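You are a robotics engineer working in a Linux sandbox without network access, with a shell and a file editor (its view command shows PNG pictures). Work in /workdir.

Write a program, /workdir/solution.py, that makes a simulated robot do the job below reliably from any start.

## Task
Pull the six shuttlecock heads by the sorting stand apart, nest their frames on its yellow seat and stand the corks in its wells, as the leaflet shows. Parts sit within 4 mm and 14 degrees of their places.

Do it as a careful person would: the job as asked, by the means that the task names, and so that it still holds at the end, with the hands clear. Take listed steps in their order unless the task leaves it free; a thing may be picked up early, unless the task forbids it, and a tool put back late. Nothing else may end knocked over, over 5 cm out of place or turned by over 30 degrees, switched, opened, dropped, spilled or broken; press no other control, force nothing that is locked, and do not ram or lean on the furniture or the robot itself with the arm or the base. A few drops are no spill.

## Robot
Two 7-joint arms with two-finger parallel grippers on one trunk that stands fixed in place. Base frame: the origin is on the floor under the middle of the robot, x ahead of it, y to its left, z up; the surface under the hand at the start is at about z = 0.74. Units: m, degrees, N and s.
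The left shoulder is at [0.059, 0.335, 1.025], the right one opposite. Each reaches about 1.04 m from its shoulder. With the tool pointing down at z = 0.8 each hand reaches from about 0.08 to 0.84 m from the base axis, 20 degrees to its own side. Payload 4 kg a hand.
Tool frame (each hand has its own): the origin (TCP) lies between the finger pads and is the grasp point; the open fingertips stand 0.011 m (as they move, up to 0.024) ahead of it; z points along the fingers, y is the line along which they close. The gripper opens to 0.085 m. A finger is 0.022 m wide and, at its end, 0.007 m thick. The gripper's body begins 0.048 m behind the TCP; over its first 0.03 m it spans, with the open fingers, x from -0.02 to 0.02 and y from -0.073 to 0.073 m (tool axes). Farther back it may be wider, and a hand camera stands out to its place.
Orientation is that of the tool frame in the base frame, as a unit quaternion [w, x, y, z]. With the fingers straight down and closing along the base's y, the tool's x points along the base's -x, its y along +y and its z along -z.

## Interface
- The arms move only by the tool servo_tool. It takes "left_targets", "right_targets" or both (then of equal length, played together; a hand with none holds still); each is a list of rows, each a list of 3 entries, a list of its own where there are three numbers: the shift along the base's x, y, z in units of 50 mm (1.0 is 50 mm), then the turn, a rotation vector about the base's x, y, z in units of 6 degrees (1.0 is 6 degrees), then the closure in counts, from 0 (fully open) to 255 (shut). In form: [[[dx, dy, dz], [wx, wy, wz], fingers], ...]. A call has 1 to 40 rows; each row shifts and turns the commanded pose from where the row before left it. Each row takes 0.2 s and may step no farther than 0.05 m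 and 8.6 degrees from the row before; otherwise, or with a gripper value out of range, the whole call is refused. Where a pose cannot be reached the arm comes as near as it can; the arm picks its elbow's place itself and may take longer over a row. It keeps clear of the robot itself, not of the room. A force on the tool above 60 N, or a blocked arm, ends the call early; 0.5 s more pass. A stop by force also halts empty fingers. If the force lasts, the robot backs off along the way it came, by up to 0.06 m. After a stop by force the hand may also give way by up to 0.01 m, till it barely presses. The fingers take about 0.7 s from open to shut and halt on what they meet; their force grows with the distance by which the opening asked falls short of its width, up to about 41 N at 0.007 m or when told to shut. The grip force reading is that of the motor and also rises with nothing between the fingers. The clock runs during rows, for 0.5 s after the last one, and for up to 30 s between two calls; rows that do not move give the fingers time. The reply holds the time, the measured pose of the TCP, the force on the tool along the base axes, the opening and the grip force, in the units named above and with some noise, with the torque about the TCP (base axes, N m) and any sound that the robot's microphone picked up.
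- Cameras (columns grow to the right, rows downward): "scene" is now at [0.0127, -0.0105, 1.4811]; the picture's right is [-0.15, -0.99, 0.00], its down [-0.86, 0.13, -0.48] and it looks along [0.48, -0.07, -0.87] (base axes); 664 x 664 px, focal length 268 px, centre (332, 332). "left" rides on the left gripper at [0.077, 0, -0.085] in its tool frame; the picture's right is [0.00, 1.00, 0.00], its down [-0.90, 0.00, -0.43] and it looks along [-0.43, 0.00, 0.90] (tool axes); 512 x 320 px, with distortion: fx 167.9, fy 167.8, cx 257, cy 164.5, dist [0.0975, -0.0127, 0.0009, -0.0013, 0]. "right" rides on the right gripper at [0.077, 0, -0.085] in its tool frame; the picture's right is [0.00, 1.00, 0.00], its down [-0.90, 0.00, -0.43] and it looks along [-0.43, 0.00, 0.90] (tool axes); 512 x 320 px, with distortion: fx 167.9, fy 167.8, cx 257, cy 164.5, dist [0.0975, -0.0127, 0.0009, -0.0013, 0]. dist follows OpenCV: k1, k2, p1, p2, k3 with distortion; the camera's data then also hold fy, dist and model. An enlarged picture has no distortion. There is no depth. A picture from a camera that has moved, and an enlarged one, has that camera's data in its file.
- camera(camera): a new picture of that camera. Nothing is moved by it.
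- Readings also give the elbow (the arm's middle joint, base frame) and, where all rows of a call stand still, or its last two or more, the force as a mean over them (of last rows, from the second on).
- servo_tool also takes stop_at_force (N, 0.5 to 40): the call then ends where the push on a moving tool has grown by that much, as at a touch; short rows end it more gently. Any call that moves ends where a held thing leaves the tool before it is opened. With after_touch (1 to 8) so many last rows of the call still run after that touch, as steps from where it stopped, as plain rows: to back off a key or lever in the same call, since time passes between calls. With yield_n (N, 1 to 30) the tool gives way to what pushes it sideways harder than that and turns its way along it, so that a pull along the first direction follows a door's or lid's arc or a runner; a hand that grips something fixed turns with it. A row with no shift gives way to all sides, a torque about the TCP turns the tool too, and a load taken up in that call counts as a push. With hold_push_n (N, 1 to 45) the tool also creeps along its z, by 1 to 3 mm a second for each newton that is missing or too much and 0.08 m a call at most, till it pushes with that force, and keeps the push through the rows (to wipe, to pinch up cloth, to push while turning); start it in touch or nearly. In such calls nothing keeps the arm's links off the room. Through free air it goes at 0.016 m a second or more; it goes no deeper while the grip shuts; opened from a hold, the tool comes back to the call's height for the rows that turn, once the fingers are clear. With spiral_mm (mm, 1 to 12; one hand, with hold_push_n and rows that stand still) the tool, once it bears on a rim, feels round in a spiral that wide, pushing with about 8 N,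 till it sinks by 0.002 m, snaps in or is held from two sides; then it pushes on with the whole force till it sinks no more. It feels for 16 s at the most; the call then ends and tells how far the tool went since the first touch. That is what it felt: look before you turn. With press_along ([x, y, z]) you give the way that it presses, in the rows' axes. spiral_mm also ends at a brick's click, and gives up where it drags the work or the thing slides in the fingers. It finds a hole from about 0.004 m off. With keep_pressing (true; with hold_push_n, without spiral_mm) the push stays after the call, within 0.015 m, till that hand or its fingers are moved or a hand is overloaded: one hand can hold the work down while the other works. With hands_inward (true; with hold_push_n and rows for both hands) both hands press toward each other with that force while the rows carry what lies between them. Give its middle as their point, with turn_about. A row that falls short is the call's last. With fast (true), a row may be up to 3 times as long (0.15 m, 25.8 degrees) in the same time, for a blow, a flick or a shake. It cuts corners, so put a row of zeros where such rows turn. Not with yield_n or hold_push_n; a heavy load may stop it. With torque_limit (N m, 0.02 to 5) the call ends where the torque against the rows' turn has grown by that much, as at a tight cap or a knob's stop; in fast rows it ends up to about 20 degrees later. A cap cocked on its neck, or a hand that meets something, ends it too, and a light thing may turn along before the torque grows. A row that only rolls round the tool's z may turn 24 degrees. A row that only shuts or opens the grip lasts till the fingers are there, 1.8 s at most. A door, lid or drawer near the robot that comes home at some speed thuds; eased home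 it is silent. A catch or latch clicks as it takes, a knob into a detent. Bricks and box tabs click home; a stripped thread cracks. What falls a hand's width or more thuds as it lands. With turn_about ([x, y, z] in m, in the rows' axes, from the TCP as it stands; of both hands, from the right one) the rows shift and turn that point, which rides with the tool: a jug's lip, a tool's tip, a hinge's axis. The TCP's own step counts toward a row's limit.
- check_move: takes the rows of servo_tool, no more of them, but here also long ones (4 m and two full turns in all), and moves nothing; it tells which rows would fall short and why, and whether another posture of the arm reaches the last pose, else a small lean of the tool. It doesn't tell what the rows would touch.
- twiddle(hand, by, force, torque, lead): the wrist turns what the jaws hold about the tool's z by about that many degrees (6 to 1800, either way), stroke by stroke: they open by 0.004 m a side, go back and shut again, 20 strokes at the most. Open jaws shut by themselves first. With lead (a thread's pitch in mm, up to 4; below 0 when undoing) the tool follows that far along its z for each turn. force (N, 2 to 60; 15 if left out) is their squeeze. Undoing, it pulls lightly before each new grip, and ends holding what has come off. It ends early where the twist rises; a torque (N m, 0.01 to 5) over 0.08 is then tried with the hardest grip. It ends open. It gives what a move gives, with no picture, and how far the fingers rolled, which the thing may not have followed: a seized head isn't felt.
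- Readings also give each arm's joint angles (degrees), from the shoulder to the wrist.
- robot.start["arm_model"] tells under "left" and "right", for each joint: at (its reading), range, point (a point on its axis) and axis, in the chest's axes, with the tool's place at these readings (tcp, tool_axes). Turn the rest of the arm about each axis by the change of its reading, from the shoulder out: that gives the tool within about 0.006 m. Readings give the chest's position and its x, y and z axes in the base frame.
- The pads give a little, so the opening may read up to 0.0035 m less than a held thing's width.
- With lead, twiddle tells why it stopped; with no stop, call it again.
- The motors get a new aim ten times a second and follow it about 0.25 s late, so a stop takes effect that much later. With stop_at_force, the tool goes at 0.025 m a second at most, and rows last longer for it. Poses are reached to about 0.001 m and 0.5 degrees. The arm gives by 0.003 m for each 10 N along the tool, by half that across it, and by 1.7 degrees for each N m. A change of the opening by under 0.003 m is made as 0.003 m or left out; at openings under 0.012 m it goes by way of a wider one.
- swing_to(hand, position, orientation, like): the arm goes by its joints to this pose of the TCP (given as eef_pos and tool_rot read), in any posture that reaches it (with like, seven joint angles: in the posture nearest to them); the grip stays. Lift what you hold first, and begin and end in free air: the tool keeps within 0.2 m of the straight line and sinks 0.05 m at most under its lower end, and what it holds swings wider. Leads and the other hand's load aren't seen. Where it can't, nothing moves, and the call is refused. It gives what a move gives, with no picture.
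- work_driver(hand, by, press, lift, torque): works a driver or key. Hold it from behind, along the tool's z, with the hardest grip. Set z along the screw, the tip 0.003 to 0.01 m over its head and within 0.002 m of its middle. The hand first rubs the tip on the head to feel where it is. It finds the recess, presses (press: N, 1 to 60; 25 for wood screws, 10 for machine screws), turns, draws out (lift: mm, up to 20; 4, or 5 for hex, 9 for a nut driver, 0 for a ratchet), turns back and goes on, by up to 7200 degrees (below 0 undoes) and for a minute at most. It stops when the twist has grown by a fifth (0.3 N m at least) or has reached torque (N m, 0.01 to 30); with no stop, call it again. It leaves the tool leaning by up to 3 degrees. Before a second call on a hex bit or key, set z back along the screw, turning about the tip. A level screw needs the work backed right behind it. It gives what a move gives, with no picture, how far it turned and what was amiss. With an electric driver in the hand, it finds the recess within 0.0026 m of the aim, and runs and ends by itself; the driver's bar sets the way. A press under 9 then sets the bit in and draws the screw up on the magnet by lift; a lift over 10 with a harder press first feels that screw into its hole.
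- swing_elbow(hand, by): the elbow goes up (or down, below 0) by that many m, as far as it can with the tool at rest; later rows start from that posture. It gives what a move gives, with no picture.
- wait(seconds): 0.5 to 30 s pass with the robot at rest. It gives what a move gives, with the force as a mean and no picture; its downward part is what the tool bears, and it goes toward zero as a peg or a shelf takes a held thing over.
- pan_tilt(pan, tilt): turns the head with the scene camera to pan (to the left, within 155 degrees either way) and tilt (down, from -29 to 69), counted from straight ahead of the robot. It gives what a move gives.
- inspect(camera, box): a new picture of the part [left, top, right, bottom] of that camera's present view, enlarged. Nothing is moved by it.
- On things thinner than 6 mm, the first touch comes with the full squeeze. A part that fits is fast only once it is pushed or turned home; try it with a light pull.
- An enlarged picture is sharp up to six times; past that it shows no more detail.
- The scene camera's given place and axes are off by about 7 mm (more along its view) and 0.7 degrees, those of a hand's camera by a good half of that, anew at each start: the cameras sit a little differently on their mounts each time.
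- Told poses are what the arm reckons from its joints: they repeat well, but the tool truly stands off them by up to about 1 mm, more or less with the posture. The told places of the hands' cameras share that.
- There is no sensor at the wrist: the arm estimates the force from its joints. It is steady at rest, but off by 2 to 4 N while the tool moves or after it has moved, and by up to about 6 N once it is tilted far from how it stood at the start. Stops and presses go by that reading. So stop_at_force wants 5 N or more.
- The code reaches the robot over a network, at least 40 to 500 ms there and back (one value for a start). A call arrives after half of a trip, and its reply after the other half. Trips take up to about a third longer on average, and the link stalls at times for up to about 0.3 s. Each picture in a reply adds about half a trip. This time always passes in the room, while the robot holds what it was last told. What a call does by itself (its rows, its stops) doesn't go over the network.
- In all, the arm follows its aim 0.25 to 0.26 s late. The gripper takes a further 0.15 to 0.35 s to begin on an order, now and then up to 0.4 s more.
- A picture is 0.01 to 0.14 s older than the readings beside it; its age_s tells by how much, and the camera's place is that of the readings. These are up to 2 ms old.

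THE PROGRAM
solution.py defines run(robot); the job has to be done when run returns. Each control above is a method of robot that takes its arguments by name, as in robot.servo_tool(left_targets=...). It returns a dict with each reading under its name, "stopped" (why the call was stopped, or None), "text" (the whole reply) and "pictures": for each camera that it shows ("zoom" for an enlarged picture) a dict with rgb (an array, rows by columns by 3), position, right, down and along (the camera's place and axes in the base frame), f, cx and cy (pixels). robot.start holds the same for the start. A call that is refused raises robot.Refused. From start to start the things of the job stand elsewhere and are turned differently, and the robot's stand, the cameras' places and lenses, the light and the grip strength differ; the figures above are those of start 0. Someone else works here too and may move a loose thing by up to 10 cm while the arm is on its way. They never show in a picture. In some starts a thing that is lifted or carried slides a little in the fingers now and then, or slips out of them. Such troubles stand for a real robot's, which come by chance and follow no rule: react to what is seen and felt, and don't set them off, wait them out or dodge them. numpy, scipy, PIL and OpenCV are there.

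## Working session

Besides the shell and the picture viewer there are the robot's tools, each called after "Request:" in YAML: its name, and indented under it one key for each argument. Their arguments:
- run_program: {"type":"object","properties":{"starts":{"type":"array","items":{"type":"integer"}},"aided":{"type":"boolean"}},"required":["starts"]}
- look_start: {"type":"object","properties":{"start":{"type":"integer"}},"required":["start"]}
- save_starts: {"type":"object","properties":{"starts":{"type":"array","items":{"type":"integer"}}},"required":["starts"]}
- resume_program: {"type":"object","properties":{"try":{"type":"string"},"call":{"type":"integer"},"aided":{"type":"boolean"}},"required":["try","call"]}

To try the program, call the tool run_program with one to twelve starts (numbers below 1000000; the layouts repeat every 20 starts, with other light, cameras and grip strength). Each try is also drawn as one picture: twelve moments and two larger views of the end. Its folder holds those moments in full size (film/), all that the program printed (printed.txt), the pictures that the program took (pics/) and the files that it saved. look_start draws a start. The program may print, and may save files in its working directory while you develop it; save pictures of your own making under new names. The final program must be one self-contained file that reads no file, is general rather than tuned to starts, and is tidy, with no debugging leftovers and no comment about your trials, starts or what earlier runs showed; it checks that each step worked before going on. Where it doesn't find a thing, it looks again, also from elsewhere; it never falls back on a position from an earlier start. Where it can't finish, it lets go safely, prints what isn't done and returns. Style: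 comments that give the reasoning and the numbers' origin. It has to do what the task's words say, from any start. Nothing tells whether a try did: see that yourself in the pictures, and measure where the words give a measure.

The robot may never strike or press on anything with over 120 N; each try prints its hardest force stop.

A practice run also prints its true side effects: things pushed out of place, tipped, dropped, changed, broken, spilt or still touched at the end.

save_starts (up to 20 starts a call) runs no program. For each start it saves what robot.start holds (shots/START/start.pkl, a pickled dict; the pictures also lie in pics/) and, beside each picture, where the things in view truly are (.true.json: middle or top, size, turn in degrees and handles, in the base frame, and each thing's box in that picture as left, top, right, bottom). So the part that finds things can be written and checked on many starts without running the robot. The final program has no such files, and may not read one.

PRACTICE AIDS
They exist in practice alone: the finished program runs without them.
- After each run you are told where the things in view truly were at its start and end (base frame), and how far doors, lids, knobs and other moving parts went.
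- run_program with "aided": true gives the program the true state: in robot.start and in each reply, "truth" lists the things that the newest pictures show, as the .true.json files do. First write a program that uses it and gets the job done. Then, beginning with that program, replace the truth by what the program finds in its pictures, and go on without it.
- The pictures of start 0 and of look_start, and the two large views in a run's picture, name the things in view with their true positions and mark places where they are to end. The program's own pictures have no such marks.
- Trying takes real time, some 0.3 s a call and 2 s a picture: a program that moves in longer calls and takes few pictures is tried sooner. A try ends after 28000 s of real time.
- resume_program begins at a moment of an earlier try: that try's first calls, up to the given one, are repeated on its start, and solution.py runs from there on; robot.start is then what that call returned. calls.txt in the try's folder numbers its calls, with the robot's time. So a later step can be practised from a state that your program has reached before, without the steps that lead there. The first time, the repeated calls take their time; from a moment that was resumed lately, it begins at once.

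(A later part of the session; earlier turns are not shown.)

Request:
run_program:
  starts: [4,6,7,8,9,10,11,12]
  aided: true

```text
start 4: the program ran to its end; ended at 918 s after 498 calls; force stops 0; side effects: none; picture: runs/016_start4/film.png
truly, at the start (base frame, m): used cork middle [0.495, 0.265, 0.753], turned -49.0 degrees; used frame middle [0.512, 0.245, 0.757], turned -49.0 degrees; used cork middle [0.419, 0.279, 0.753], turned 103.0 degrees; used frame middle [0.413, 0.304, 0.757], turned 103.0 degrees; used cork middle [0.306, 0.182, 0.753], turned -85.0 degrees; used frame middle [0.308, 0.156, 0.757], turned -85.0 degrees; used cork middle [0.449, 0.066, 0.753], turned -97.0 degrees; used frame middle [0.446, 0.04, 0.757], turned -97.0 degrees; used cork middle [0.41, -0.072, 0.753], turned 63.0 degrees; used frame middle [0.422, -0.049, 0.757], turned 63.0 degrees; used cork middle [0.604, -0.028, 0.753], turned -49.0 degrees; used frame middle [0.621, -0.047, 0.757], turned -49.0 degrees; setting cone middle [0.5, 0.525, 0.775], turned 90.0 degrees; setting cone middle [0.425, 0.525, 0.775], turned 90.0 degrees; setting cone middle [0.57, 0.565, 0.775], turned 90.0 degrees; setting cone middle [0.5, 0.6, 0.775], turned 90.0 degrees
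truly, at the end (base frame, m): used cork middle [0.544, 0.057, 0.759], turned -180.0 degrees; used frame middle [0.519, 0.172, 0.78], turned -98.0 degrees; used cork middle [0.496, 0.106, 0.759], turned -136.0 degrees; used frame middle [0.52, 0.172, 0.821], turned -107.0 degrees; used cork middle [0.496, 0.009, 0.759], turned 91.0 degrees; used frame middle [0.52, 0.172, 0.771], turned 105.0 degrees; used cork middle [0.496, 0.057, 0.759], turned 129.0 degrees; used frame middle [0.519, 0.172, 0.79], turned 135.0 degrees; used cork middle [0.544, 0.009, 0.759], turned 166.0 degrees; used frame middle [0.52, 0.172, 0.81], turned -107.0 degrees; used cork middle [0.543, 0.105, 0.759], turned 125.0 degrees; used frame middle [0.52, 0.172, 0.8], turned 107.0 degrees; red thumb nut middle [0.44, -0.45, 0.864], turned -90.0 degrees; wheel guard middle [0.44, -0.55, 0.86], turned -90.0 degrees; drive wheel middle [0.44, -0.509, 0.814], turned -90.0 degrees; drive wheel middle [0.44, -0.591, 0.814], turned -90.0 degrees
Setback: there is no place for the cork.
Setback: there is no place for the cork.
Setback: there is no place for the cork.
Done: six frames are nested on the seat, and a cork stands in each well.
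cpu 110

start 6: the program ran to its end; ended at 1017 s after 516 calls; force stops 0; side effects: none; picture: runs/016_start6/film.png
truly, at the start (base frame, m): used cork middle [0.468, 0.11, 0.753], turned -82.0 degrees; used frame middle [0.472, 0.085, 0.757], turned -82.0 degrees; used cork middle [0.362, 0.107, 0.753], turned 38.0 degrees; used frame middle [0.382, 0.123, 0.757], turned 38.0 degrees; used cork middle [0.315, 0.033, 0.753], turned -105.0 degrees; used frame middle [0.308, 0.008, 0.757], turned -105.0 degrees; used cork middle [0.308, -0.127, 0.753], turned -138.0 degrees; used frame middle [0.288, -0.144, 0.757], turned -138.0 degrees; used cork middle [0.33, -0.247, 0.753], turned 40.0 degrees; used frame middle [0.35, -0.231, 0.757], turned 40.0 degrees; used cork middle [0.579, -0.225, 0.753], turned -25.0 degrees; used frame middle [0.602, -0.236, 0.757], turned -25.0 degrees; leaflet middle [0.706, 0.025, 0.873], turned -94.0 degrees; setting cone middle [0.45, 0.325, 0.775], turned 90.0 degrees; setting cone middle [0.375, 0.325, 0.775], turned 90.0 degrees; scrap tray middle [0.34, -0.51, 0.755], turned -90.0 degrees
truly, at the end (base frame, m): used cork middle [0.446, -0.143, 0.759], turned 79.0 degrees; used frame middle [0.47, -0.028, 0.82], turned 101.0 degrees; used cork middle [0.494, -0.095, 0.759], turned 146.0 degrees; used frame middle [0.47, -0.028, 0.81], turned 100.0 degrees; used cork middle [0.494, -0.191, 0.759], turned 170.0 degrees; used frame middle [0.469, -0.028, 0.79], turned 100.0 degrees; used cork middle [0.446, -0.191, 0.76], turned -115.0 degrees; used frame middle [0.47, -0.028, 0.771], turned -120.0 degrees; used cork middle [0.446, -0.094, 0.759], turned -95.0 degrees; used frame middle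 [0.469, -0.027, 0.78], turned -83.0 degrees; used cork middle [0.494, -0.142, 0.759], turned -170.0 degrees; used frame middle [0.47, -0.027, 0.8], turned -102.0 degrees; red thumb nut middle [0.39, -0.65, 0.864], turned -90.0 degrees; setting cone middle [0.45, 0.4, 0.775], turned 90.0 degrees; setting cone middle [0.375, 0.4, 0.775], turned 90.0 degrees; scrap tray middle [0.34, -0.51, 0.755], turned -90.0 degrees
Setback: there is no room to grip the cork.
Done: six frames are nested on the seat, and a cork stands in each well.
cpu 35

start 7: the program ran to its end; ended at 911 s after 497 calls; force stops 0; side effects: none; picture: runs/016_start7/film.png
truly, at the start (base frame, m): used cork middle [0.561, 0.185, 0.753], turned -25.0 degrees; used frame middle [0.585, 0.174, 0.757], turned -25.0 degrees; used cork middle [0.281, 0.079, 0.753], turned 83.0 degrees; used frame middle [0.284, 0.105, 0.757], turned 83.0 degrees; used cork middle [0.27, -0.032, 0.753], turned -41.0 degrees; used frame middle [0.29, -0.049, 0.757], turned -41.0 degrees; used cork middle [0.366, -0.052, 0.753], turned -92.0 degrees; used frame middle [0.365, -0.078, 0.757], turned -92.0 degrees; used cork middle [0.28, -0.188, 0.753], turned 51.0 degrees; used frame middle [0.296, -0.168, 0.757], turned 51.0 degrees; used cork middle [0.521, -0.228, 0.753], turned -48.0 degrees; used frame middle [0.538, -0.247, 0.757], turned -48.0 degrees; setting cone middle [0.45, 0.375, 0.775], turned 90.0 degrees; setting cone middle [0.375, 0.375, 0.775], turned 90.0 degrees; setting cone middle [0.52, 0.415, 0.775], turned 90.0 degrees; setting cone middle [0.45, 0.45, 0.775], turned 90.0 degrees
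truly, at the end (base frame, m): used cork middle [0.494, -0.045, 0.759], turned -176.0 degrees; used frame middle [0.47, 0.022, 0.801], turned -100.0 degrees; used cork middle [0.494, -0.092, 0.759], turned -168.0 degrees; used frame middle [0.471, 0.022, 0.822], turned -100.0 degrees; used cork middle [0.446, -0.093, 0.759], turned -165.0 degrees; used frame middle [0.47, 0.021, 0.78], turned -99.0 degrees; used cork middle [0.446, -0.141, 0.759], turned -92.0 degrees; used frame middle [0.47, 0.021, 0.79], turned -101.0 degrees; used cork middle [0.445, -0.045, 0.759], turned -95.0 degrees; used frame middle [0.47, 0.022, 0.811], turned -99.0 degrees; used cork middle [0.494, -0.142, 0.759], turned 170.0 degrees; used frame middle [0.47, 0.021, 0.771], turned 119.0 degrees; red thumb nut middle [0.39, -0.6, 0.864], turned -90.0 degrees; setting cone middle [0.45, 0.45, 0.775], turned 90.0 degrees; setting cone middle [0.375, 0.45, 0.775], turned 90.0 degrees; drive wheel middle [0.39, -0.659, 0.814], turned -90.0 degrees
Setback: there is no place for the cork.
Setback: there is no place for the cork.
Done: six frames are nested on the seat, and a cork stands in each well.
cpu 89

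start 8: the program ran to its end; ended at 1012 s after 494 calls; force stops 0; side effects: none; picture: runs/016_start8/film.png
truly, at the start (base frame, m): used cork middle [0.417, 0.301, 0.753], turned -30.0 degrees; used frame middle [0.439, 0.288, 0.757], turned -30.0 degrees; used cork middle [0.433, 0.181, 0.753], turned 44.0 degrees; used frame middle [0.452, 0.199, 0.757], turned 44.0 degrees; used cork middle [0.384, 0.029, 0.753], turned -101.0 degrees; used frame middle [0.379, 0.004, 0.757], turned -101.0 degrees; used cork middle [0.307, 0.001, 0.753], turned -109.0 degrees; used frame middle [0.299, -0.023, 0.757], turned -109.0 degrees; used cork middle [0.346, -0.198, 0.753], turned 69.0 degrees; used frame middle [0.355, -0.174, 0.757], turned 69.0 degrees; used cork middle [0.443, -0.176, 0.753], turned -35.0 degrees; used frame middle [0.464, -0.191, 0.757], turned -35.0 degrees; setting cone middle [0.45, 0.475, 0.775], turned 90.0 degrees; setting cone middle [0.52, 0.515, 0.775], turned 90.0 degrees; setting cone middle [0.375, 0.475, 0.775], turned 90.0 degrees; setting cone middle [0.45, 0.55, 0.775], turned 90.0 degrees
truly, at the end (base frame, m): used cork middle [0.494, 0.008, 0.759], turned -170.0 degrees; used frame middle [0.47, 0.122, 0.78], turned -101.0 degrees; used cork middle [0.446, 0.055, 0.759], turned -95.0 degrees; used frame middle [0.47, 0.122, 0.81], turned -102.0 degrees; used cork middle [0.493, -0.041, 0.759], turned -170.0 degrees; used frame middle [0.47, 0.122, 0.8], turned 101.0 degrees; used cork middle [0.446, -0.041, 0.759], turned 91.0 degrees; used frame middle [0.47, 0.122, 0.79], turned 101.0 degrees; used cork middle [0.493, 0.055, 0.759], turned -154.0 degrees; used frame middle [0.471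, 0.122, 0.82], turned -101.0 degrees; used cork middle [0.446, 0.008, 0.759], turned 110.0 degrees; used frame middle [0.47, 0.122, 0.771], turned 101.0 degrees; red thumb nut middle [0.39, -0.5, 0.864], turned -90.0 degrees; wheel guard middle [0.39, -0.6, 0.86], turned -90.0 degrees; drive wheel middle [0.39, -0.559, 0.814], turned -90.0 degrees; setting cone middle [0.45, 0.475, 0.775], turned 90.0 degrees
Done: six frames are nested on the seat, and a cork stands in each well.
cpu 32

start 9: the program ran to its end; ended at 1318 s after 627 calls; force stops 0; side effects: none; picture: runs/016_start9/film.png
truly, at the start (base frame, m): used cork middle [0.484, 0.32, 0.753], turned -60.0 degrees; used frame middle [0.497, 0.298, 0.757], turned -60.0 degrees; used cork middle [0.381, 0.163, 0.753], turned 78.0 degrees; used frame middle [0.387, 0.189, 0.757], turned 78.0 degrees; used cork middle [0.279, 0.144, 0.753], turned -73.0 degrees; used frame middle [0.286, 0.119, 0.757], turned -73.0 degrees; used cork middle [0.253, 0.058, 0.753], turned -81.0 degrees; used frame middle [0.257, 0.032, 0.757], turned -81.0 degrees; used cork middle [0.36, -0.109, 0.753], turned 66.0 degrees; used frame middle [0.37, -0.085, 0.757], turned 66.0 degrees; used cork middle [0.471, -0.108, 0.753], turned -33.0 degrees; used frame middle [0.493, -0.122, 0.757], turned -33.0 degrees; setting cone middle [0.52, 0.515, 0.775], turned 90.0 degrees; setting cone middle [0.45, 0.475, 0.775], turned 90.0 degrees; setting cone middle [0.45, 0.55, 0.775], turned 90.0 degrees; setting cone middle [0.375, 0.475, 0.775], turned 90.0 degrees
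truly, at the end (base frame, m): used cork middle [0.494, -0.04, 0.76], turned -170.0 degrees; used frame middle [0.47, 0.123, 0.81], turned -44.0 degrees; used cork middle [0.494, 0.006, 0.759], turned -169.0 degrees; used frame middle [0.47, 0.123, 0.771], turned 100.0 degrees; used cork middle [0.446, -0.041, 0.759], turned 90.0 degrees; used frame middle [0.47, 0.122, 0.82], turned 101.0 degrees; used cork middle [0.446, 0.055, 0.759], turned 154.0 degrees; used frame middle [0.47, 0.123, 0.78], turned 107.0 degrees; used cork middle [0.494, 0.056, 0.76], turned -154.0 degrees; used frame middle [0.47, 0.123, 0.79], turned -106.0 degrees; used cork middle [0.446, 0.008, 0.759], turned 90.0 degrees; used frame middle [0.47, 0.123, 0.8], turned 98.0 degrees; red thumb nut middle [0.39, -0.5, 0.864], turned -90.0 degrees; wheel guard middle [0.39, -0.6, 0.86], turned -90.0 degrees; drive wheel middle [0.39, -0.559, 0.814], turned -90.0 degrees; setting cone middle [0.45, 0.475, 0.775], turned 90.0 degrees
Setback: there is no place for the cork.
Setback: there is no place for the cork.
Setback: there is no place for the cork.
Setback: there is no place for the cork.
Setback: no hand can get at the head.
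Setback: no hand can get at the head.
Setback: no hand can get at the head.
Setback: no hand can get at the head.
Done: six frames are nested on the seat, and a cork stands in each well.
cpu 286

start 10: the program ran to its end; ended at 996 s after 497 calls; force stops 0; side effects: none; picture: runs/016_start10/film.png
truly, at the start (base frame, m): used cork middle [0.63, 0.236, 0.753], turned -53.0 degrees; used frame middle [0.646, 0.215, 0.757], turned -53.0 degrees; used cork middle [0.538, 0.25, 0.753], turned 44.0 degrees; used frame middle [0.556, 0.269, 0.757], turned 44.0 degrees; used cork middle [0.523, 0.027, 0.753], turned -55.0 degrees; used frame middle [0.538, 0.006, 0.757], turned -55.0 degrees; used cork middle [0.402, 0.037, 0.753], turned -70.0 degrees; used frame middle [0.411, 0.012, 0.757], turned -70.0 degrees; used cork middle [0.41, -0.091, 0.753], turned 52.0 degrees; used frame middle [0.426, -0.071, 0.757], turned 52.0 degrees; used cork middle [0.49, -0.154, 0.753], turned -48.0 degrees; used frame middle [0.508, -0.173, 0.757], turned -48.0 degrees; setting cone middle [0.525, 0.425, 0.775], turned 90.0 degrees; setting cone middle [0.6, 0.425, 0.775], turned 90.0 degrees; setting cone middle [0.525, 0.5, 0.775], turned 90.0 degrees; red speed band middle [0.435, 0.484, 0.759], turned 90.0 degrees
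truly, at the end (base frame, m): used cork middle [0.644, -0.09, 0.759], turned -171.0 degrees; used frame middle [0.62, 0.072, 0.771], turned -102.0 degrees; used cork middle [0.644, 0.006, 0.76], turned -141.0 degrees; used frame middle [0.62, 0.072, 0.8], turned -100.0 degrees; used cork middle [0.644, -0.043, 0.759], turned 170.0 degrees; used frame middle [0.62, 0.072, 0.82], turned 79.0 degrees; used cork middle [0.596, -0.09, 0.759], turned 77.0 degrees; used frame middle [0.62, 0.072, 0.81], turned 101.0 degrees; used cork middle [0.595, 0.005, 0.759], turned -111.0 degrees; used frame middle [0.62, 0.072, 0.79], turned -108.0 degrees; used cork middle [0.596, -0.043, 0.759], turned 90.0 degrees; used frame middle [0.62, 0.072, 0.78], turned 101.0 degrees; red thumb nut middle [0.54, -0.55, 0.864], turned -90.0 degrees; wheel guard middle [0.54, -0.65, 0.86], turned -90.0 degrees; red speed band middle [0.435, 0.484, 0.759], turned 90.0 degrees; drive wheel middle [0.54, -0.609, 0.814], turned -90.0 degrees
Done: six frames are nested on the seat, and a cork stands in each well.
cpu 33

start 11: the program ran to its end; ended at 1033 s after 497 calls; force stops 0; side effects: none; picture: runs/016_start11/film.png
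truly, at the start (base frame, m): used cork middle [0.55, 0.345, 0.753], turned -47.0 degrees; used frame middle [0.568, 0.326, 0.757], turned -47.0 degrees; used cork middle [0.411, 0.247, 0.753], turned 48.0 degrees; used frame middle [0.429, 0.266, 0.757], turned 48.0 degrees; used cork middle [0.357, 0.18, 0.753], turned -85.0 degrees; used frame middle [0.36, 0.154, 0.757], turned -85.0 degrees; used cork middle [0.483, 0.147, 0.753], turned -130.0 degrees; used frame middle [0.466, 0.127, 0.757], turned -130.0 degrees; used cork middle [0.464, -0.102, 0.753], turned 98.0 degrees; used frame middle [0.461, -0.076, 0.757], turned 98.0 degrees; used cork middle [0.561, -0.128, 0.753], turned -19.0 degrees; used frame middle [0.586, -0.136, 0.757], turned -19.0 degrees; setting cone middle [0.55, 0.525, 0.775], turned 90.0 degrees; setting cone middle [0.475, 0.525, 0.775], turned 90.0 degrees; setting cone middle [0.62, 0.565, 0.775], turned 90.0 degrees; setting cone middle [0.55, 0.6, 0.775], turned 90.0 degrees
truly, at the end (base frame, m): used cork middle [0.593, 0.01, 0.76], turned -169.0 degrees; used frame middle [0.569, 0.172, 0.79], turned -101.0 degrees; used cork middle [0.546, 0.058, 0.76], turned -170.0 degrees; used frame middle [0.569, 0.172, 0.771], turned -102.0 degrees; used cork middle [0.593, 0.105, 0.759], turned 95.0 degrees; used frame middle [0.57, 0.173, 0.8], turned 101.0 degrees; used cork middle [0.545, 0.105, 0.759], turned -94.0 degrees; used frame middle [0.57, 0.173, 0.82], turned -102.0 degrees; used cork middle [0.594, 0.057, 0.759], turned 178.0 degrees; used frame middle [0.57, 0.173, 0.809], turned -101.0 degrees; used cork middle [0.546, 0.009, 0.759], turned 80.0 degrees; used frame middle [0.569, 0.172, 0.78], turned 101.0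 degrees; red thumb nut middle [0.49, -0.45, 0.864], turned -90.0 degrees; wheel guard middle [0.49, -0.55, 0.86], turned -90.0 degrees; drive wheel middle [0.49, -0.509, 0.814], turned -90.0 degrees; drive wheel middle [0.49, -0.591, 0.814], turned -90.0 degrees
Done: six frames are nested on the seat, and a cork stands in each well.
cpu 32

start 12: the program ran to its end; ended at 947 s after 493 calls; force stops 0; side effects: none; picture: runs/016_start12/film.png
truly, at the start (base frame, m): used cork middle [0.555, 0.126, 0.753], turned -71.0 degrees; used frame middle [0.564, 0.101, 0.757], turned -71.0 degrees; used cork middle [0.298, 0.057, 0.753], turned 34.0 degrees; used frame middle [0.319, 0.071, 0.757], turned 34.0 degrees; used cork middle [0.333, -0.045, 0.753], turned -57.0 degrees; used frame middle [0.347, -0.067, 0.757], turned -57.0 degrees; used cork middle [0.336, -0.153, 0.753], turned -114.0 degrees; used frame middle [0.325, -0.177, 0.757], turned -114.0 degrees; used cork middle [0.405, -0.224, 0.753], turned 57.0 degrees; used frame middle [0.419, -0.202, 0.757], turned 57.0 degrees; used cork middle [0.438, -0.296, 0.753], turned -22.0 degrees; used frame middle [0.462, -0.306, 0.757], turned -22.0 degrees; setting cone middle [0.5, 0.325, 0.775], turned 90.0 degrees; leaflet middle [0.704, -0.174, 0.873], turned -98.0 degrees; setting cone middle [0.425, 0.325, 0.775], turned 90.0 degrees; setting cone middle [0.57, 0.365, 0.775], turned 90.0 degrees
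truly, at the end (base frame, m): used cork middle [0.496, -0.191, 0.759], turned -80.0 degrees; used frame middle [0.52, -0.027, 0.791], turned -101.0 degrees; used cork middle [0.544, -0.19, 0.759], turned 130.0 degrees; used frame middle [0.52, -0.027, 0.822], turned 101.0 degrees; used cork middle [0.544, -0.095, 0.759], turned 95.0 degrees; used frame middle [0.52, -0.027, 0.811], turned 99.0 degrees; used cork middle [0.496, -0.143, 0.759], turned -109.0 degrees; used frame middle [0.52, -0.027, 0.771], turned -101.0 degrees; used cork middle [0.544, -0.142, 0.759], turned -170.0 degrees; used frame middle [0.52, -0.028, 0.781], turned -102.0 degrees; used cork middle [0.496, -0.095, 0.759], turned 155.0 degrees; used frame middle [0.52, -0.027, 0.801], turned 101.0 degrees; red thumb nut middle [0.44, -0.65, 0.864], turned -90.0 degrees; setting cone middle [0.425, 0.4, 0.775], turned 90.0 degrees; green speed band middle [0.335, 0.48, 0.759], turned 90.0 degrees; setting cone middle [0.5, 0.4, 0.775], turned 90.0 degrees
Done: six frames are nested on the seat, and a cork stands in each well.
cpu 33
```

```bash
cd /workdir/dev && cat src/b_vision.py
```

```text
# ---------------------------------------------------------------------------------- outlines

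WHITE, BLUE, TAN, YELLOW, DARK = range(5)


def circle(radius, height, n, centre=(0, 0)):
    """Points, the stretch of line that each stands for, and outward directions."""
    a = 2 * np.pi * (np.arange(n) + 0.5) / n
    out = np.stack([np.cos(a), np.sin(a), 0 * a], 1)
    return out * radius + [*centre, height], np.cross(UP, out) * 2 * np.pi * radius / n, out


def lines(a, b, n):
    """Points on the lines from a to b, and the stretch of line that each stands for."""
    t = ((np.arange(n) + 0.5) / n)[:, None]
    along = (b - a)[..., None, :]
    return a[..., None, :] + t * along, along / n + 0 * t


def corners(box):
    x0, x1, y0, y1 = box
    return np.array([[x0, y0, 0], [x1, y0, 0], [x1, y1, 0], [x0, y1, 0]])


class Outline:
    """The edges that a thing shows to an eye, for many poses of it at once.

    Each edge point has a `normal` across the line of sight, which leads out of a patch of its
    `colour`; the `length` in mm of visible edge that it stands for; and the `depth` to which
    that colour reaches inward. The shapes are drawn in their own axes in mm, n points a circle.
    """

    def __init__(self, kind, R, p, eye, n):
        self.eye, self.n, self.pieces = np.einsum("nji,nj->ni", R, eye - p)[:, None] / MM, n, []
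        if kind == "stand":
            self.draw_stand()
        if kind in ("cork", "head"):
            self.draw_cork(bare=kind == "cork")
        if kind in ("frame", "head"):
            self.draw_frame(bare=kind == "frame")
        if kind == "stack":
            self.draw_stack()
        points, normal, length, colour, depth = (np.concatenate(x, 1) for x in zip(*self.pieces))
        seen, to_base = length.max(0) > 0.05, R.transpose(0, 2, 1)
        self.points = MM * points[:, seen] @ to_base + p[:, None]
        self.normal = normal[:, seen] @ to_base
        self.length, self.colour, self.depth = length[:, seen], colour[0, seen], MM * depth[:, seen]

    def add(self, points, normal, length, colour, depth=9.0):
        zero = np.zeros(length.shape, int)
        self.pieces.append((points + 0 * normal, normal, length, colour + zero, depth + zero))

    def facing(self, points, direction):
        return dot(unit(self.eye - points), direction)

    def across(self, points, stretch):
        normal = np.cross(stretch, unit(points - self.eye))
        return unit(normal), np.linalg.norm(normal, axis=-1)

    def edge(self, points, stretch, out, colour, weight, depth=9.0):
        normal, length = self.across(points, stretch)
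        self.add(points, normal * np.sign(dot(normal, out))[..., None], length * weight,
                 colour, depth)

    def strip(self, points, stretch, section, colour, weight):
        """Both edges of a thin bar whose cross-section is spanned by the given vectors."""
        normal, length = self.across(points, stretch)
        half = sum(np.abs(dot(normal, side)) for side in section) / 2
        for way in (normal, -normal):
            self.add(points + half[..., None] * way, way, length * weight, colour, half)

    def draw_cork(self, bare):
        n, centre = self.n, DOME_CENTRE * UP
        view = unit(self.eye - centre)
        sideways = unit(np.cross(UP, view) + 1e-9 * X)
        # Lines of sight graze the dome, and the wall above it, a little on the eye's side.
        a = np.pi * (np.arange(n // 2)[:, None] + 0.5) / (n // 2)
        k = CORK_RADIUS / np.linalg.norm(self.eye - centre, axis=-1, keepdims=True)
        normal = (np.cos(a) * sideways - np.sin(a) * np.cross(view, sideways)) * np.sqrt(1 - k * k)
        normal = normal + k * view
        points = centre + CORK_RADIUS * normal
        on_dome = (points[..., 2] > 0.3) & (normal[..., 2] < 0)
        self.add(points, normal, on_dome * np.pi * CORK_RADIUS / (n // 2), WHITE)
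        k = np.minimum(CORK_RADIUS / np.linalg.norm(self.eye[..., :2], axis=-1, keepdims=True), 1)
        for way in (sideways, -sideways):
            out = way * np.sqrt(1 - k * k) + k * np.cross(sideways, UP)
            wall = CORK_RADIUS * out[:, 0]
            self.edge(*lines(wall + centre, wall + (BAND_MIDDLE - BAND_WIDTH / 2) * UP, n // 12),
                      out, WHITE, k[..., 0] < 1)
        points, stretch, out = circle(CORK_RADIUS, BAND_MIDDLE, n)
        self.strip(points, stretch, [BAND_WIDTH * UP], BLUE, self.facing(points, out) > 0.05)
        # Under a frame the top shows only from well above, and too pale to be tan.
        points, stretch, out = circle(CORK_RADIUS, CORK_HEIGHT, n)
        top = self.facing(points, UP) > (0.15 if bare else 0.6)
        self.edge(points, stretch, out, WHITE, top & (self.facing(points, out) < 0), depth=1.0)
        self.edge(*circle(HOLE_RADIUS, CORK_HEIGHT, n // 2), DARK, top[:, ::2])
        self.edge(*circle(TOP_RADIUS, CORK_HEIGHT, n), TAN, top & bare)

    def draw_frame(self, bare):
        foot = (0 if bare else FRAME_FOOT_IN_HEAD) * UP

        def in_sight(points):
            """Not in front of or behind the head's own cork, where white meets white."""
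            miss = np.linalg.norm(np.cross(13 * UP - points, unit(points - self.eye)), axis=-1)
            return bare | (miss > CORK_RADIUS + 2)

        points, stretch, out = circle(RING_RADIUS, RING_MIDDLE + foot[2], self.n)
        self.strip(points, stretch, [RING_HEIGHT * UP, RING_WALL * out], WHITE, in_sight(points))
        if self.n > 24:
            # The eight ribs are for the fine fit only; their lower third lies in a milky skirt.
            out = circle(1, 0, 8)[2]
            ribs = lines(*(out * r + h * UP + foot for r, h in (RIB_FROM, RIB_TO)), 9)
            points, stretch = (x[:, 3:].reshape(-1, 3) for x in ribs)
            self.strip(points, stretch, [RIB_WIDTH * self.across(points, stretch)[0]], WHITE,
                       0.6 * in_sight(points))
        if bare:
            points, stretch, out = circle(DISC_RADIUS, DISC_MIDDLE, self.n * 3 // 4)
            normal, length = self.across(points, stretch)
            normal = normal * np.sign(dot(normal, out))[..., None]
            self.add(points + normal * np.abs(normal[..., 2:]) * DISC_HEIGHT / 2, normal, length,
                     WHITE)

    def draw_stack(self):
        """Of the top frame in a stack, only the far side of the ring stands out from the others."""
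        points, stretch, out = circle(RING_RADIUS, RING_MIDDLE, self.n)
        self.strip(points, stretch, [RING_HEIGHT * UP, RING_WALL * out], WHITE,
                   self.facing(points, out) < -0.15)

    def draw_stand(self):
        """Far edges stand against what lies behind them; faint ones get less weight."""
        n = self.n
        for height, way in ((SEAT_HEIGHT, -1), (0, 1)):
            points, stretch, out = circle(SEAT_RADIUS, height, n)
            self.edge(points, stretch, out, YELLOW, way * self.facing(points, out) > 0)
        for well in WELLS:
            points, stretch, out = circle(WELL_OUTSIDE, WELL_HEIGHT, n // 2, well)
            self.edge(points, stretch, -out, BLUE, 0.5 * (self.facing(points, out) < -0.02))
            points, stretch, out = circle(WELL_INSIDE, WELL_HEIGHT, n // 2, well)
            self.edge(points, stretch, out, DARK, 0.5 * (self.facing(points, out) < -0.15))
        for box in (PLATE, *LABELS):
            sides = lines(corners(box), np.roll(corners(box), -1, 0), n // 3)
            points, stretch = (x.reshape(-1, 3) for x in sides)
            out = unit(np.cross(stretch, UP))
            if box is PLATE:
                self.edge(points, stretch, out, BLUE, 0.4 * (self.facing(points, out) < 0))
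            else:
                self.edge(points, stretch, out, WHITE, 1, depth=0.8)    # margin round the print


# ---------------------------------------------------------------------------------- pictures

def camera_pose(shot):
    axes = np.stack([shot["right"], shot["down"], shot["along"]], 1)
    return Pose(Rotation.from_matrix(axes).as_matrix(), shot["position"])


class Picture:
    """A picture without distortion, and the fitting of things to it."""

    def __init__(self, shot, correction):
        self.rgb, self.f = shot["rgb"], shot["f"]
        self.camera = camera_pose(shot) @ correction
        self.centre = np.array([shot["cx"], shot["cy"]]) - 0.5      # pixel middles are whole
        self.blurred = {}

    def project(self, points):
        q = (points - self.camera.p) @ self.camera.R
        return self.f * q[..., :2] / np.maximum(q[..., 2:], MM) + self.centre

    def at_height(self, pixel, z):
        ray = self.camera.R @ np.append((pixel - self.centre) / self.f, 1)
        return self.camera.p + ray * (z - self.camera.p[2]) / ray[2]

    def shows(self, points):
        pixels = self.project(points)
        return np.all((pixels >= 0) & (pixels <= np.array(self.rgb.shape[1::-1]) - 1), axis=-1)

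    def pixel_size(self, point):
        return (point - self.camera.p) @ self.camera.axis / self.f

    def layers(self, blur):
        """How much of each colour there is, paired with the brightness to measure that by."""
        level = round(2 * np.log2(max(blur, 0.7)))
        if level not in self.blurred:
            r, g, b = cv2.split(cv2.GaussianBlur(np.float32(self.rgb), (0, 0), 2 ** (level / 2)))
            light = (r + g + b) / 3
            # White is weighed so that the green table counts as none, whether lit or in shadow.
            amounts = {WHITE: np.maximum(0.8 * np.minimum(r, b)
                                         - 2.4 * np.maximum(g - (r + b) / 2, 0), 0),
                       BLUE: 1.5 * (b - np.maximum(r, (r + g) / 2)),
                       TAN: 2.5 * np.maximum(r - b, -10), YELLOW: (r + g) / 2 - b, DARK: -light}
            self.blurred[level] = {c: cv2.merge([x, light + 10]) for c, x in amounts.items()}
        return self.blurred[level]

    def step(self, inner, outer, colour, blur):
        """Fall of each point's colour from the inner to the outer place, per unit of light."""
        values = np.empty((2, inner[..., 0].size // len(colour), len(colour), 2), np.float32)
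        for side, points in zip(values, (inner, outer)):
            pixels = np.float32(self.project(points)).reshape(side.shape)
            for c in np.unique(colour):
                side[:, colour == c] = cv2.remap(
                    self.layers(blur)[c], np.ascontiguousarray(pixels[:, colour == c]), None,
                    cv2.INTER_LINEAR, borderMode=cv2.BORDER_REPLICATE)
        fall = (values[0, ..., 0] - values[1, ..., 0]) / values[..., 1].sum(0)
        return fall.reshape(inner.shape[:-1])

    def evidence(self, things, shifts, gap, n):
        """Millimetres of edge found for each shift of each thing, and the millimetres sought."""
        R, p = np.array([t.R for t in things]), np.array([t.p for t in things])
        edges = Outline(things[0].kind, R, p, self.camera.p, n)
        pixel = self.pixel_size(p.mean(0))
        gap = max(gap, 1.2 * pixel)
        inner = edges.points - edges.normal * np.minimum(edges.depth, gap)[..., None]
        outer = edges.points + edges.normal * gap
        batches = np.array_split(shifts[:, None, None], len(shifts) * len(things) // 8000 + 1)
        fall = np.concatenate([self.step(inner + by, outer + by, edges.colour, 0.6 * gap / pixel)
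                               for by in batches])
        # A fall of 0.12 is well above grain and shadows; a stronger one proves no more.
        return (np.tanh(fall / 0.12) * edges.length).sum(-1), edges.length.sum(-1)

    def best_of(self, things, shifts, gap, n=16):
        """The shifted thing with the highest score, and that score.

        Each mm of outline costs 0.35, so a head beats its own cork only if the frame is there.
        """
        found, sought = self.evidence(things, shifts, gap, n)
        score = found - 0.35 * sought
        i, j = np.unravel_index(np.argmax(score), score.shape)
        best = things[j].shifted(shifts[i])
        best.match = found[i, j] / sought[j]
        return best, score[i, j]

    def rate(self, thing):
        return self.best_of([thing], np.zeros((1, 3)), 0.8 * MM, 48)

    def edge_offsets(self, thing, span):
        """For each edge point, how far along its normal the picture has the edge, and a weight."""
        edges = Outline(thing.kind, thing.R[None], thing.p[None], self.camera.p, 48)
        points, normal, depth = edges.points[0], edges.normal[0], edges.depth[0]
        pixel = self.pixel_size(thing.p)
        gap, s = max(span / 5, 1.2 * pixel), np.linspace(-span, span, 21)[:, None]
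        fall = self.step(points + normal * (s - gap)[..., None],
                         points + normal * (s + gap)[..., None], edges.colour, 0.5 * gap / pixel)
        i = np.argmax((fall * np.exp(-0.5 * (s / span) ** 2))[1:-1], 0) + 1
        a, b, c = (fall[i + k, np.arange(len(i))] for k in (-1, 0, 1))
        peak = np.clip(0.5 * (a - c) / np.minimum(a - 2 * b + c, -1e-6), -1, 1)
        # A bar that is thinner than the gap looks about as wide as the gap.
        widening = 0.9 * np.maximum(gap - depth, 0) * (depth < 0.79 * MM)
        weight = edges.length[0] * np.tanh(np.maximum(b - 0.03, 0) / 0.12) * self.shows(points)
        return points, normal, s[i, 0] + peak * span / 10 - widening, weight

    def refine(self, thing, misfit=None):
        """Draws the outline onto the nearest edges; returns the thing and its score.

        misfit(thing) tells, in standard deviations, how a pose breaks what is known besides.
        """
        def nudged(t, by):
            return t.at(Rotation.from_rotvec(by[3:]).as_matrix() @ t.R, t.p + by[:3])

        for turn, span in enumerate(MM * np.array([3, 2.5, 2, 1.5, 1.2, 0.8, 0.6])):
            if turn in (0, 2) and thing.kind in ("frame", "head"):
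                spins = [thing.at(thing.R @ turned(a * UP), thing.p) for a in range(0, 45, 3)]
                thing = self.best_of(spins, np.zeros((1, 3)), 1.5 * MM, 32)[0]
            span = max(span, 2 * self.pixel_size(thing.p))
            points, normal, offset, weight = self.edge_offsets(thing, span)
            slope = np.hstack([normal, np.cross(points - thing.p, normal)])
            stiffness, pull = np.diag([0.01 ** -2] * 3 + [0.3 ** -2] * 3), np.zeros(6)  # damping
            if misfit:
                now = misfit(thing)
                change = np.array([misfit(nudged(thing, e)) - now for e in 1e-5 * np.eye(6)]) / 1e-5
                stiffness, pull = stiffness + change @ change.T, -change @ now
            move = np.zeros(6)
            for scale in span * np.array([2, 1, 1, 1]) / 3:     # edges farther off fade out
                w = weight / (1 + ((offset - slope @ move) / scale) ** 2) ** 2 / (2 * scale) ** 2
                move = np.linalg.solve(stiffness + (slope.T * w) @ slope,
                                       pull + (slope.T * w) @ offset)
            thing = nudged(thing, move)
        return self.rate(thing)

    def find_part(self, spots, slack=1):
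        """The part that best fits at rest on one of these spots, and its score."""
        centre, guesses = spots.mean(0), []
        for kind, tilts in RESTS.items():
            for tilt in tilts:
                headings = range(0, 360, 15) if tilt % 180 else [0]
                things = [resting(kind, tilt, heading, centre) for heading in headings]
                guesses.append((*self.best_of(things, spots - centre, 2 * MM), tilt))
        guesses.sort(key=lambda guess: -guess[1])
        fits = [self.refine(thing, at_rest(tilt, thing.skin[:, 2].min(), slack))
                for thing, _, tilt in guesses[:5]]
        best = max(fits, key=lambda fit: fit[1])[0]
        if best.kind != "head" and 60 < best.tilt < 100:        # it may be one end of a head
            foot = best.p - (best.kind == "frame") * FRAME_FOOT_IN_HEAD * MM * best.axis
            fits.append(self.refine(Thing("head", best.R, foot), at_rest(82, centre[2], slack)))
        return max(fits, key=lambda fit: fit[1])

    def confirms(self, part):
        """Whether this cork in its well, or this top frame of a stack, shows as it should stand."""
        if part.kind == "frame":
            rim = Thing("stack", part.R, part.p)
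            return self.best_of([rim], lattice(0.0026, 0.0005), 0.8 * MM, 48)[0].match > 0.3
        guess, _ = self.best_of([part], lattice(0.0045, 0.001), MM, 24)
        found, _ = self.refine(guess, near(part, [3, 3, 0.3], 10))
        # The task allows 4 mm and 14 degrees; the rest is left for the error of the fit.
        return (found.match > 0.5 and found.tilt < 9
                and np.linalg.norm(found.middle - part.middle) < 3 * MM)

    def find_stand(self):
        """Tries the stand in every heading on each yellow patch."""
        r, g, b = cv2.split(cv2.GaussianBlur(np.float32(self.rgb), (0, 0), 1))
        yellow = (g - b > 0.35 * r) & (r > g) & (g > 0.6 * r) & (r > 60)
        _, _, boxes, centres = cv2.connectedComponentsWithStats(np.uint8(yellow))
        guesses = []
        for box, centre in zip(boxes[1:], centres[1:]):
            seat = self.at_height(centre, TABLE + (PLATE_HEIGHT + SEAT_HEIGHT) * MM)
            area = box[cv2.CC_STAT_AREA] * (self.pixel_size(seat) / MM) ** 2
            if 0.3 < area / (np.pi * SEAT_RADIUS ** 2) < 2.5:
                things = [Thing("stand", turned(a * UP), seat - SEAT_HEIGHT * MM * UP)
                          for a in range(0, 360, 2)]
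                guesses.append(self.best_of(things, lattice(4.1 * MM, 2 * MM), 2.5 * MM, 24))
        if not guesses:
            return None
        # The cameras are mounted to within a degree, so the plate must look that level.
        stand, _ = self.refine(max(guesses, key=lambda guess: guess[1])[0],
                               lambda thing: thing.axis[:2] / np.radians(1))
        return stand if stand.match > 0.4 else None


def at_rest(tilt, height, slack=1):
    """Misfit of a part that should rest in this tilt on a surface at this height."""
    def misfit(part):
        if tilt % 180:
            lean = [(part.tilt - tilt) / 1.5]
        else:
            lean = part.axis[:2] / np.radians(1.5)
        return np.append(lean, (part.skin[:, 2].min() - height) / (0.4 * MM)) / slack
    return misfit


def near(expected, mm, degrees):
    """Misfit of a thing that should be within so many mm (x, y, z) and degrees of this one."""
    def misfit(thing):
        return np.append((thing.middle - expected.middle) / MM / mm,
                         (thing.axis - expected.axis) / np.radians(degrees))
    return misfit
```

```bash
cd /workdir/dev && cat src/c_robot.py
```

```text
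# ------------------------------------------------------------------------------------- robot

SHOULDER = {hand: np.array([0.059, side * 0.335, 1.025]) for hand, side in SIDE.items()}
UPPER_ARM, FOREARM, WRIST_TO_TCP = 0.421, 0.314, 0.310      # from robot.start["arm_model"]
HOME_JOINTS = [-21, 17, 0, 95, 0, 68, 0]                    # elbow up, over the home position
FULL_OPENING = 0.085
LEANS = (-48, 60)     # beyond these the camera, or the box opposite it, nears the table


def fingertip(width):
    """How far the tips stand ahead of the TCP: 11 mm when open, and they swing on 57 mm links."""
    return 0.011 + 0.057 * (np.sqrt(1 - (width / 0.114 - 0.094) ** 2) - 0.759)


def hand_skin(width, opening):
    """Points on a hand whose fingers move between this width and this opening."""
    inner, outer, tip = width / 2 / MM, opening / 2 / MM, fingertip(width) / MM
    # Boxes in mm as x from, to; y from, to (mirrored); z from, to; spacing of the points.
    # They are measured on pictures of the hand; all but the fingers have 2 to 5 mm to spare.
    boxes = [(-11, 11, inner, outer + 7, tip - 7, tip, 4),
             (-11, 11, inner, outer + 13, -20, tip - 7, 6),
             (-22, 22, inner, outer + 37, -48, -20, 10),
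             (-24, 24, 0, 75, -96, -48, 14), (-42, 42, 0, 42, -134, -96, 14),
             (-58, -24, 0, 24, -125, -80, 12), (42, 106, 0, 20, -134, -80, 12),
             (-60, 88, 0, 60, -320, -134, 30)]
    points = []
    for *limits, spacing in boxes:
        ticks = [np.linspace(a, b, int((b - a) / spacing) + 2)
                 for a, b in zip(limits[::2], limits[1::2])]
        grid = np.stack(np.meshgrid(*ticks), -1).reshape(-1, 3)
        points.append(grid[np.any((grid == limits[::2]) | (grid == limits[1::2]), axis=1)])
    points = np.vstack(points) * MM
    return np.vstack([points, points * [1, -1, 1]])


def attitude(tool):
    """The tool's lean, as a rotation vector from straight down, and its yaw before that lean."""
    lean = shortest_turn(-UP, tool.axis)
    return lean, bearing(-turned(-lean) @ tool.R[:, 0])


def shoulder_to_wrist(hand, tool):
    return tool.p - WRIST_TO_TCP * tool.axis - SHOULDER[hand]


def posture(hand, tool):
    """The arm's stretch and its wrist's three angles (swing, bend, twist) with the elbow up.

    All three are zero where the tool continues the forearm, with the camera on top. The tool
    may have many origins at once.
    """
    span = shoulder_to_wrist(hand, tool)
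    stretch, along = np.linalg.norm(span, axis=-1, keepdims=True), unit(span)
    foot = np.clip((UPPER_ARM ** 2 - FOREARM ** 2 + stretch ** 2) / (2 * stretch), 0, UPPER_ARM)
    elbow = foot * along + np.sqrt(UPPER_ARM ** 2 - foot ** 2) * unit(UP - along * along[..., 2:])
    forearm, elbow_axis = unit(span - elbow), unit(np.cross(UP, along))
    hinge = unit(np.cross(forearm, tool.axis))
    swing = bearing([dot(hinge, elbow_axis), dot(np.cross(elbow_axis, hinge), forearm)])
    twist = bearing([-hinge @ tool.R[:, 1], hinge @ tool.R[:, 0]])
    return stretch[..., 0], swing, angle_between(forearm, tool.axis), twist


def strain(hand, tool):
    """How near a pose is to the arm's limits: under 1 is easy, infinite is out of bounds.

    The bounds are the elbow's and the wrist's ranges less a margin. A wrist that is nearly
    straight or swung far round may flip over, and then runs into its stops. An arm that points
    far across the body has its elbow at the head's mast.
    """
    stretch, swing, bend, twist = posture(hand, tool)
    across = -SIDE[hand] * bearing(shoulder_to_wrist(hand, tool).T)
    within = ((0.28 < stretch) & (stretch < 0.71) & (abs(swing) < 70) & (20 < bend) & (bend < 112)
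              & (across < 72))
    shares = (stretch - 0.5) / 0.18, swing / 55, (bend - 68) / 40, twist / 160, across / 65
    return np.where(within, sum(share ** 4 for share in shares), np.inf)


class Rig:
    """The robot's arms and cameras, in terms of poses and pictures."""

    def __init__(self, robot):
        self.robot, self.reading = robot, robot.start
        self.opening = dict.fromkeys(SIDE, FULL_OPENING)
        self.lens = dict(robot.start["pictures"])
        self.mount = {hand: self.pose(hand).inverse() @ camera_pose(self.lens[hand])
                      for hand in SIDE}
        self.correction = dict.fromkeys(self.lens, Pose(np.eye(3), np.zeros(3)))

    def pose(self, hand):
        w, x, y, z = self.reading[hand + "_tool_rot"]
        return Pose(Rotation.from_quat([x, y, z, w]).as_matrix(), self.reading[hand + "_eef_pos"])

    def width(self, hand):
        return self.reading[hand + "_gripper_width"]

    def turn_head(self, pan, tilt):
        self.reading = self.robot.pan_tilt(pan=pan, tilt=tilt)
        self.lens["scene"] = self.robot.camera(camera="scene")["pictures"]["scene"]
        return Picture(self.lens["scene"], self.correction["scene"])

    def box_around(self, camera, points):
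        """The part of a camera's view that holds these points."""
        lens = self.lens[camera]
        place = self.pose(camera) @ self.mount[camera] if camera in SIDE else camera_pose(lens)
        q = (place @ self.correction[camera]).inverse().points(points)
        xy = q[:, :2] / np.maximum(q[:, 2:], 0.02)
        r2, (k1, k2) = np.minimum(dot(xy, xy), 3)[:, None], lens.get("dist", (0, 0))[:2]
        pixels = lens["f"] * xy * (1 + k1 * r2 + k2 * r2 * r2) + [lens["cx"], lens["cy"]]
        size = np.array(lens["rgb"].shape[1::-1])
        low = np.clip(pixels.min(0), 0, size - 20)
        return [int(v) for v in (*low, *np.clip(pixels.max(0), low + 20, size))]

    def look(self, camera, centre, radius):
        """An enlarged picture of the ball with this centre and radius."""
        return self.look_over(camera, centre + radius * np.vstack([np.eye(3), -np.eye(3)]))

    def look_over(self, camera, points):
        reply = self.robot.inspect(camera=camera, box=self.box_around(camera, points))
        return Picture(reply["pictures"]["zoom"], self.correction[camera])

    def sweep(self, hand, start, goal, step=0.04, turn=8.0):
        """Poses on the straight way from start to goal, turning the way the last joint can."""
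        (lean, yaw), (goal_lean, goal_yaw) = attitude(start), attitude(goal)
        wound = posture(hand, start)[3]
        joint = self.reading[hand + "_joint angles"][6] * -SIDE[hand]
        if abs(wound) > 130 and wound * joint < 0:      # past half a turn: the joint tells
            wound -= 360 * np.sign(wound)
        by = wrap(goal_yaw - yaw)
        wound += by - wrap(bearing(shoulder_to_wrist(hand, goal))
                           - bearing(shoulder_to_wrist(hand, start)))
        wound += wrap(posture(hand, goal)[3] - wound)
        if abs(wound) > 185 and abs(by) + np.linalg.norm(goal.p - start.p) / 0.005 > 20:
            by -= 360 * np.sign(wound)
        n = int(max(np.linalg.norm(goal.p - start.p) / step,
                    (abs(by) + np.linalg.norm(goal_lean - lean)) / turn)) + 1
        return [Pose(turned(lean + t * (goal_lean - lean)) @ pointing_down(yaw + t * by),
                     start.p + t * (goal.p - start.p)) for t in np.arange(1, n + 1) / n]

    def through(self, hand, route, **pace):
        """Poses along a route, with a pause at each corner so that it is not cut."""
        poses, here = [], self.pose(hand)
        for goal in route:
            poses += poses[-1:] + self.sweep(hand, here, goal, **pace)
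            here = goal
        return poses

    def rows(self, hand, poses):
        # Counting from the measured pose each time takes out what the arm fell short by.
        fingers = 255 * (1 - self.opening[hand] / FULL_OPENING)
        return [[((b.p - a.p) / 0.05).tolist(),
                 (np.degrees(Rotation.from_matrix(b.R @ a.R.T).as_rotvec()) / 6).tolist(), fingers]
                for a, b in zip([self.pose(hand)] + poses, poses)]

    def can_follow(self, hand, route):
        rows = self.rows(hand, self.through(hand, route, step=0.1, turn=20))
        return "fall short" not in self.robot.check_move(**{hand + "_targets": rows})["text"]

    def play(self, hand, poses, **options):
        """Runs through the poses; returns why it was stopped, or None."""
        rows = self.rows(hand, poses)
        for first in range(0, len(rows), 40):
            self.reading = self.robot.servo_tool(**{hand + "_targets": rows[first:first + 40]},
                                                 **options)
            if self.reading["stopped"]:
                return self.reading["stopped"]
        return None

    def move(self, hand, route, **pace):
        """Follows a route through free air and makes sure of having arrived."""
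        for legs in (route, route[-1:]):
            stopped = self.play(hand, self.through(hand, legs, **pace))
            if stopped:
                raise Setback(f"the {hand} hand was stopped: {stopped}")
            error = route[-1].inverse() @ self.pose(hand)
            if np.linalg.norm(error.p) < 4 * MM and np.trace(error.R) > 2.997:      # 3 degrees
                return
        raise Setback(f"the {hand} hand fell short of its pose")

    def feel(self, hand, goal, way, force, slow=0.01):
        """Comes to the goal along `way`, the last `slow` metres at 10 mm/s; True if it touched.

        The force is only estimated from the joints, so a stop counts as a touch only if a
        second attempt gets no farther.
        """
        stops = []
        while len(stops) < 2 or (stops[-1] - stops[-2]) @ way > 1.5 * MM:
            lined_up = goal.shifted(-way * min(slow, (goal.p - self.pose(hand).p) @ way))
            poses = self.sweep(hand, self.pose(hand), lined_up, step=0.005)
            poses += self.sweep(hand, lined_up, goal, step=0.002)
            stopped = self.play(hand, poses, stop_at_force=force)
            if not stopped:
                return False
            if "left the tool" in stopped:
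                raise Setback(f"the {hand} hand lost its part")
            stops.append(self.pose(hand).p)
        return True

    def untangle(self, hand, pose):
        """Brings a wrist that has flipped over back, by the joints, at a pose in free air."""
        joints = self.reading[hand + "_joint angles"]
        if abs(joints[4]) > 80 or joints[5] < 0:
            x, y, z, w = Rotation.from_matrix(pose.R).as_quat()
            self.reading = self.robot.swing_to(hand=hand, position=pose.p.tolist(),
                                               orientation=[w, x, y, z], like=HOME_JOINTS)

    def set_fingers(self, hand, opening):
        self.opening[hand] = opening
        self.play(hand, [self.pose(hand)] * 2)


# ------------------------------------------------------------------------------------- table

def disc(radius):
    size = 2 * int(round(radius / Table.CELL)) + 1
    return cv2.getStructuringElement(cv2.MORPH_ELLIPSE, (size, size))


def grown(mask, radius):
    return cv2.dilate(np.uint8(mask), disc(radius)) > 0


def opened(mask, radius):
    """What is left of a mask without the parts that a disc of this radius does not fit into."""
    return cv2.morphologyEx(np.uint8(mask), cv2.MORPH_OPEN, disc(radius)) > 0


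def distance_within(mask):
    return cv2.distanceTransform(np.uint8(np.pad(mask, 1)), cv2.DIST_L2, 5)[1:-1, 1:-1] * Table.CELL


class Table:
    """A map of the table from the scene camera: what is free, and how high the rest stands."""

    CELL = 0.002
    LEVEL = TABLE + 0.013       # mapped at the height of a lying part's axis
    CELLS = np.stack(np.meshgrid(np.arange(0.1, 1.0, CELL), np.arange(-0.75, 0.75, CELL), LEVEL,
                                 indexing="ij"), -1)[:, :, 0]
    CLUTTER = 0.08              # taken for anything unknown; the cones are the tallest, 0.07
    LEAFLET_SLOPE, LEAFLET_HEIGHT = np.tan(np.radians(63)), 0.28        # it leans back by 30 degrees

    def __init__(self, picture, stand):
        self.picture, self.stand = picture, stand
        rgb = cv2.remap(cv2.GaussianBlur(np.float32(picture.rgb), (0, 0), 0.7),
                        np.float32(picture.project(self.CELLS)), None, cv2.INTER_LINEAR)
        light = rgb.mean(-1) + 10
        greenness = (rgb[..., 1] - rgb[..., ::2].max(-1)) / light
        self.green = greenness > 0.5 * np.median(greenness[greenness > 0.08])
        _, labels, boxes, _ = cv2.connectedComponentsWithStats(np.uint8(opened(self.green, 0.01)))
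        self.top = self.hull(np.argwhere(labels == 1 + np.argmax(boxes[1:, cv2.CC_STAT_AREA])))
        plate = stand.points(MM * corners(PLATE))
        self.plate = self.hull(self.index(plate))
        rims = stand.points(MM * np.vstack([circle(WELL_OUTSIDE, WELL_HEIGHT, 12, well)[0]
                                            for well in WELLS]))
        self.busy = self.top & ~self.green & ~self.shadow(
            np.vstack([plate, plate - PLATE_HEIGHT * MM * UP, rims]))
        pale = (np.ptp(rgb, axis=-1) < 0.22 * light) & (light > 0.8 * np.median(light[self.green]))
        # No part is as much as 50 mm across and solid.
        bulky = grown(opened(~self.green & ~self.plate, 0.025), 0.006)
        # Leaflets are pale, and so tall that they hide the table far behind the stand.
        _, labels = cv2.connectedComponents(np.uint8(self.busy & bulky))
        tall = np.isin(labels, labels[self.CELLS[..., 0] > stand.p[0] + 0.25]) & (labels > 0)
        self.paper = opened(tall & pale, 0.006)
        self.pale = self.busy & ~bulky & pale & (distance_within(self.top) > 0.006)
        self.fixed = self.free = None

    def index(self, points):
        cells = np.rint((points[..., :2] - self.CELLS[0, 0, :2]) / self.CELL).astype(int)
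        return np.clip(cells, 0, np.array(self.CELLS.shape[:2]) - 1)

    def value(self, layer, points):
        cells = self.index(points)
        return layer[cells[..., 0], cells[..., 1]]

    def hull(self, cells):
        mask = np.zeros(self.CELLS.shape[:2], np.uint8)
        return cv2.fillConvexPoly(mask, cv2.convexHull(np.int32(cells[:, ::-1])), 1) > 0

    def shadow(self, points):
        """The cells that these points hide from the camera, with 4 mm for blur."""
        eye = self.picture.camera.p
        cast = eye + (points - eye) * (self.LEVEL - eye[2]) / (points[:, 2:] - eye[2])
        return grown(self.hull(self.index(cast)), 0.004)

    def explain(self, part):
        hidden = self.shadow(part.skin)
        self.busy &= ~hidden
        self.pale &= ~hidden

    def settle(self):
        """Takes all that is still unexplained for an obstacle."""
        clutter = grown(opened(self.busy, 0.004), 0.005)
        behind = np.cumsum(np.maximum.accumulate(self.paper, axis=0), axis=0) * self.CELL
        ramp = np.minimum(behind * self.LEAFLET_SLOPE, self.LEAFLET_HEIGHT)
        # A leaflet that stands askew also leans sideways, by up to 40 mm at its top.
        ramp = cv2.dilate(np.float32(ramp), np.ones((3, 21), np.uint8))
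        local = self.stand.inverse().points(self.CELLS)[..., :2] / MM
        stand = grown(self.plate, 0.002) * PLATE_HEIGHT
        for centre, radius, height in [((0, 0), SEAT_RADIUS, SEAT_HEIGHT),
                                       *((well, WELL_OUTSIDE, WELL_HEIGHT) for well in WELLS)]:
            stand[np.linalg.norm(local - centre, axis=-1) < radius + 2] = PLATE_HEIGHT + height
        unseen = ~self.picture.shows(self.CELLS)
        clutter &= ~grown(behind > 0, 0.012)
        self.fixed = TABLE + np.maximum.reduce([ramp, (clutter | unseen) * self.CLUTTER, stand * MM])
        self.free = self.top & (self.fixed == TABLE)

    def heights(self, parts):
        """Height of everything in each cell, with 3 mm to spare around these parts."""
        tops = np.zeros(self.fixed.shape, np.float32)
        for part in parts:
            np.maximum.at(tops, tuple(self.index(part.skin).T), part.skin[:, 2])
        return np.maximum(self.fixed, cv2.dilate(tops, disc(0.004)))
```

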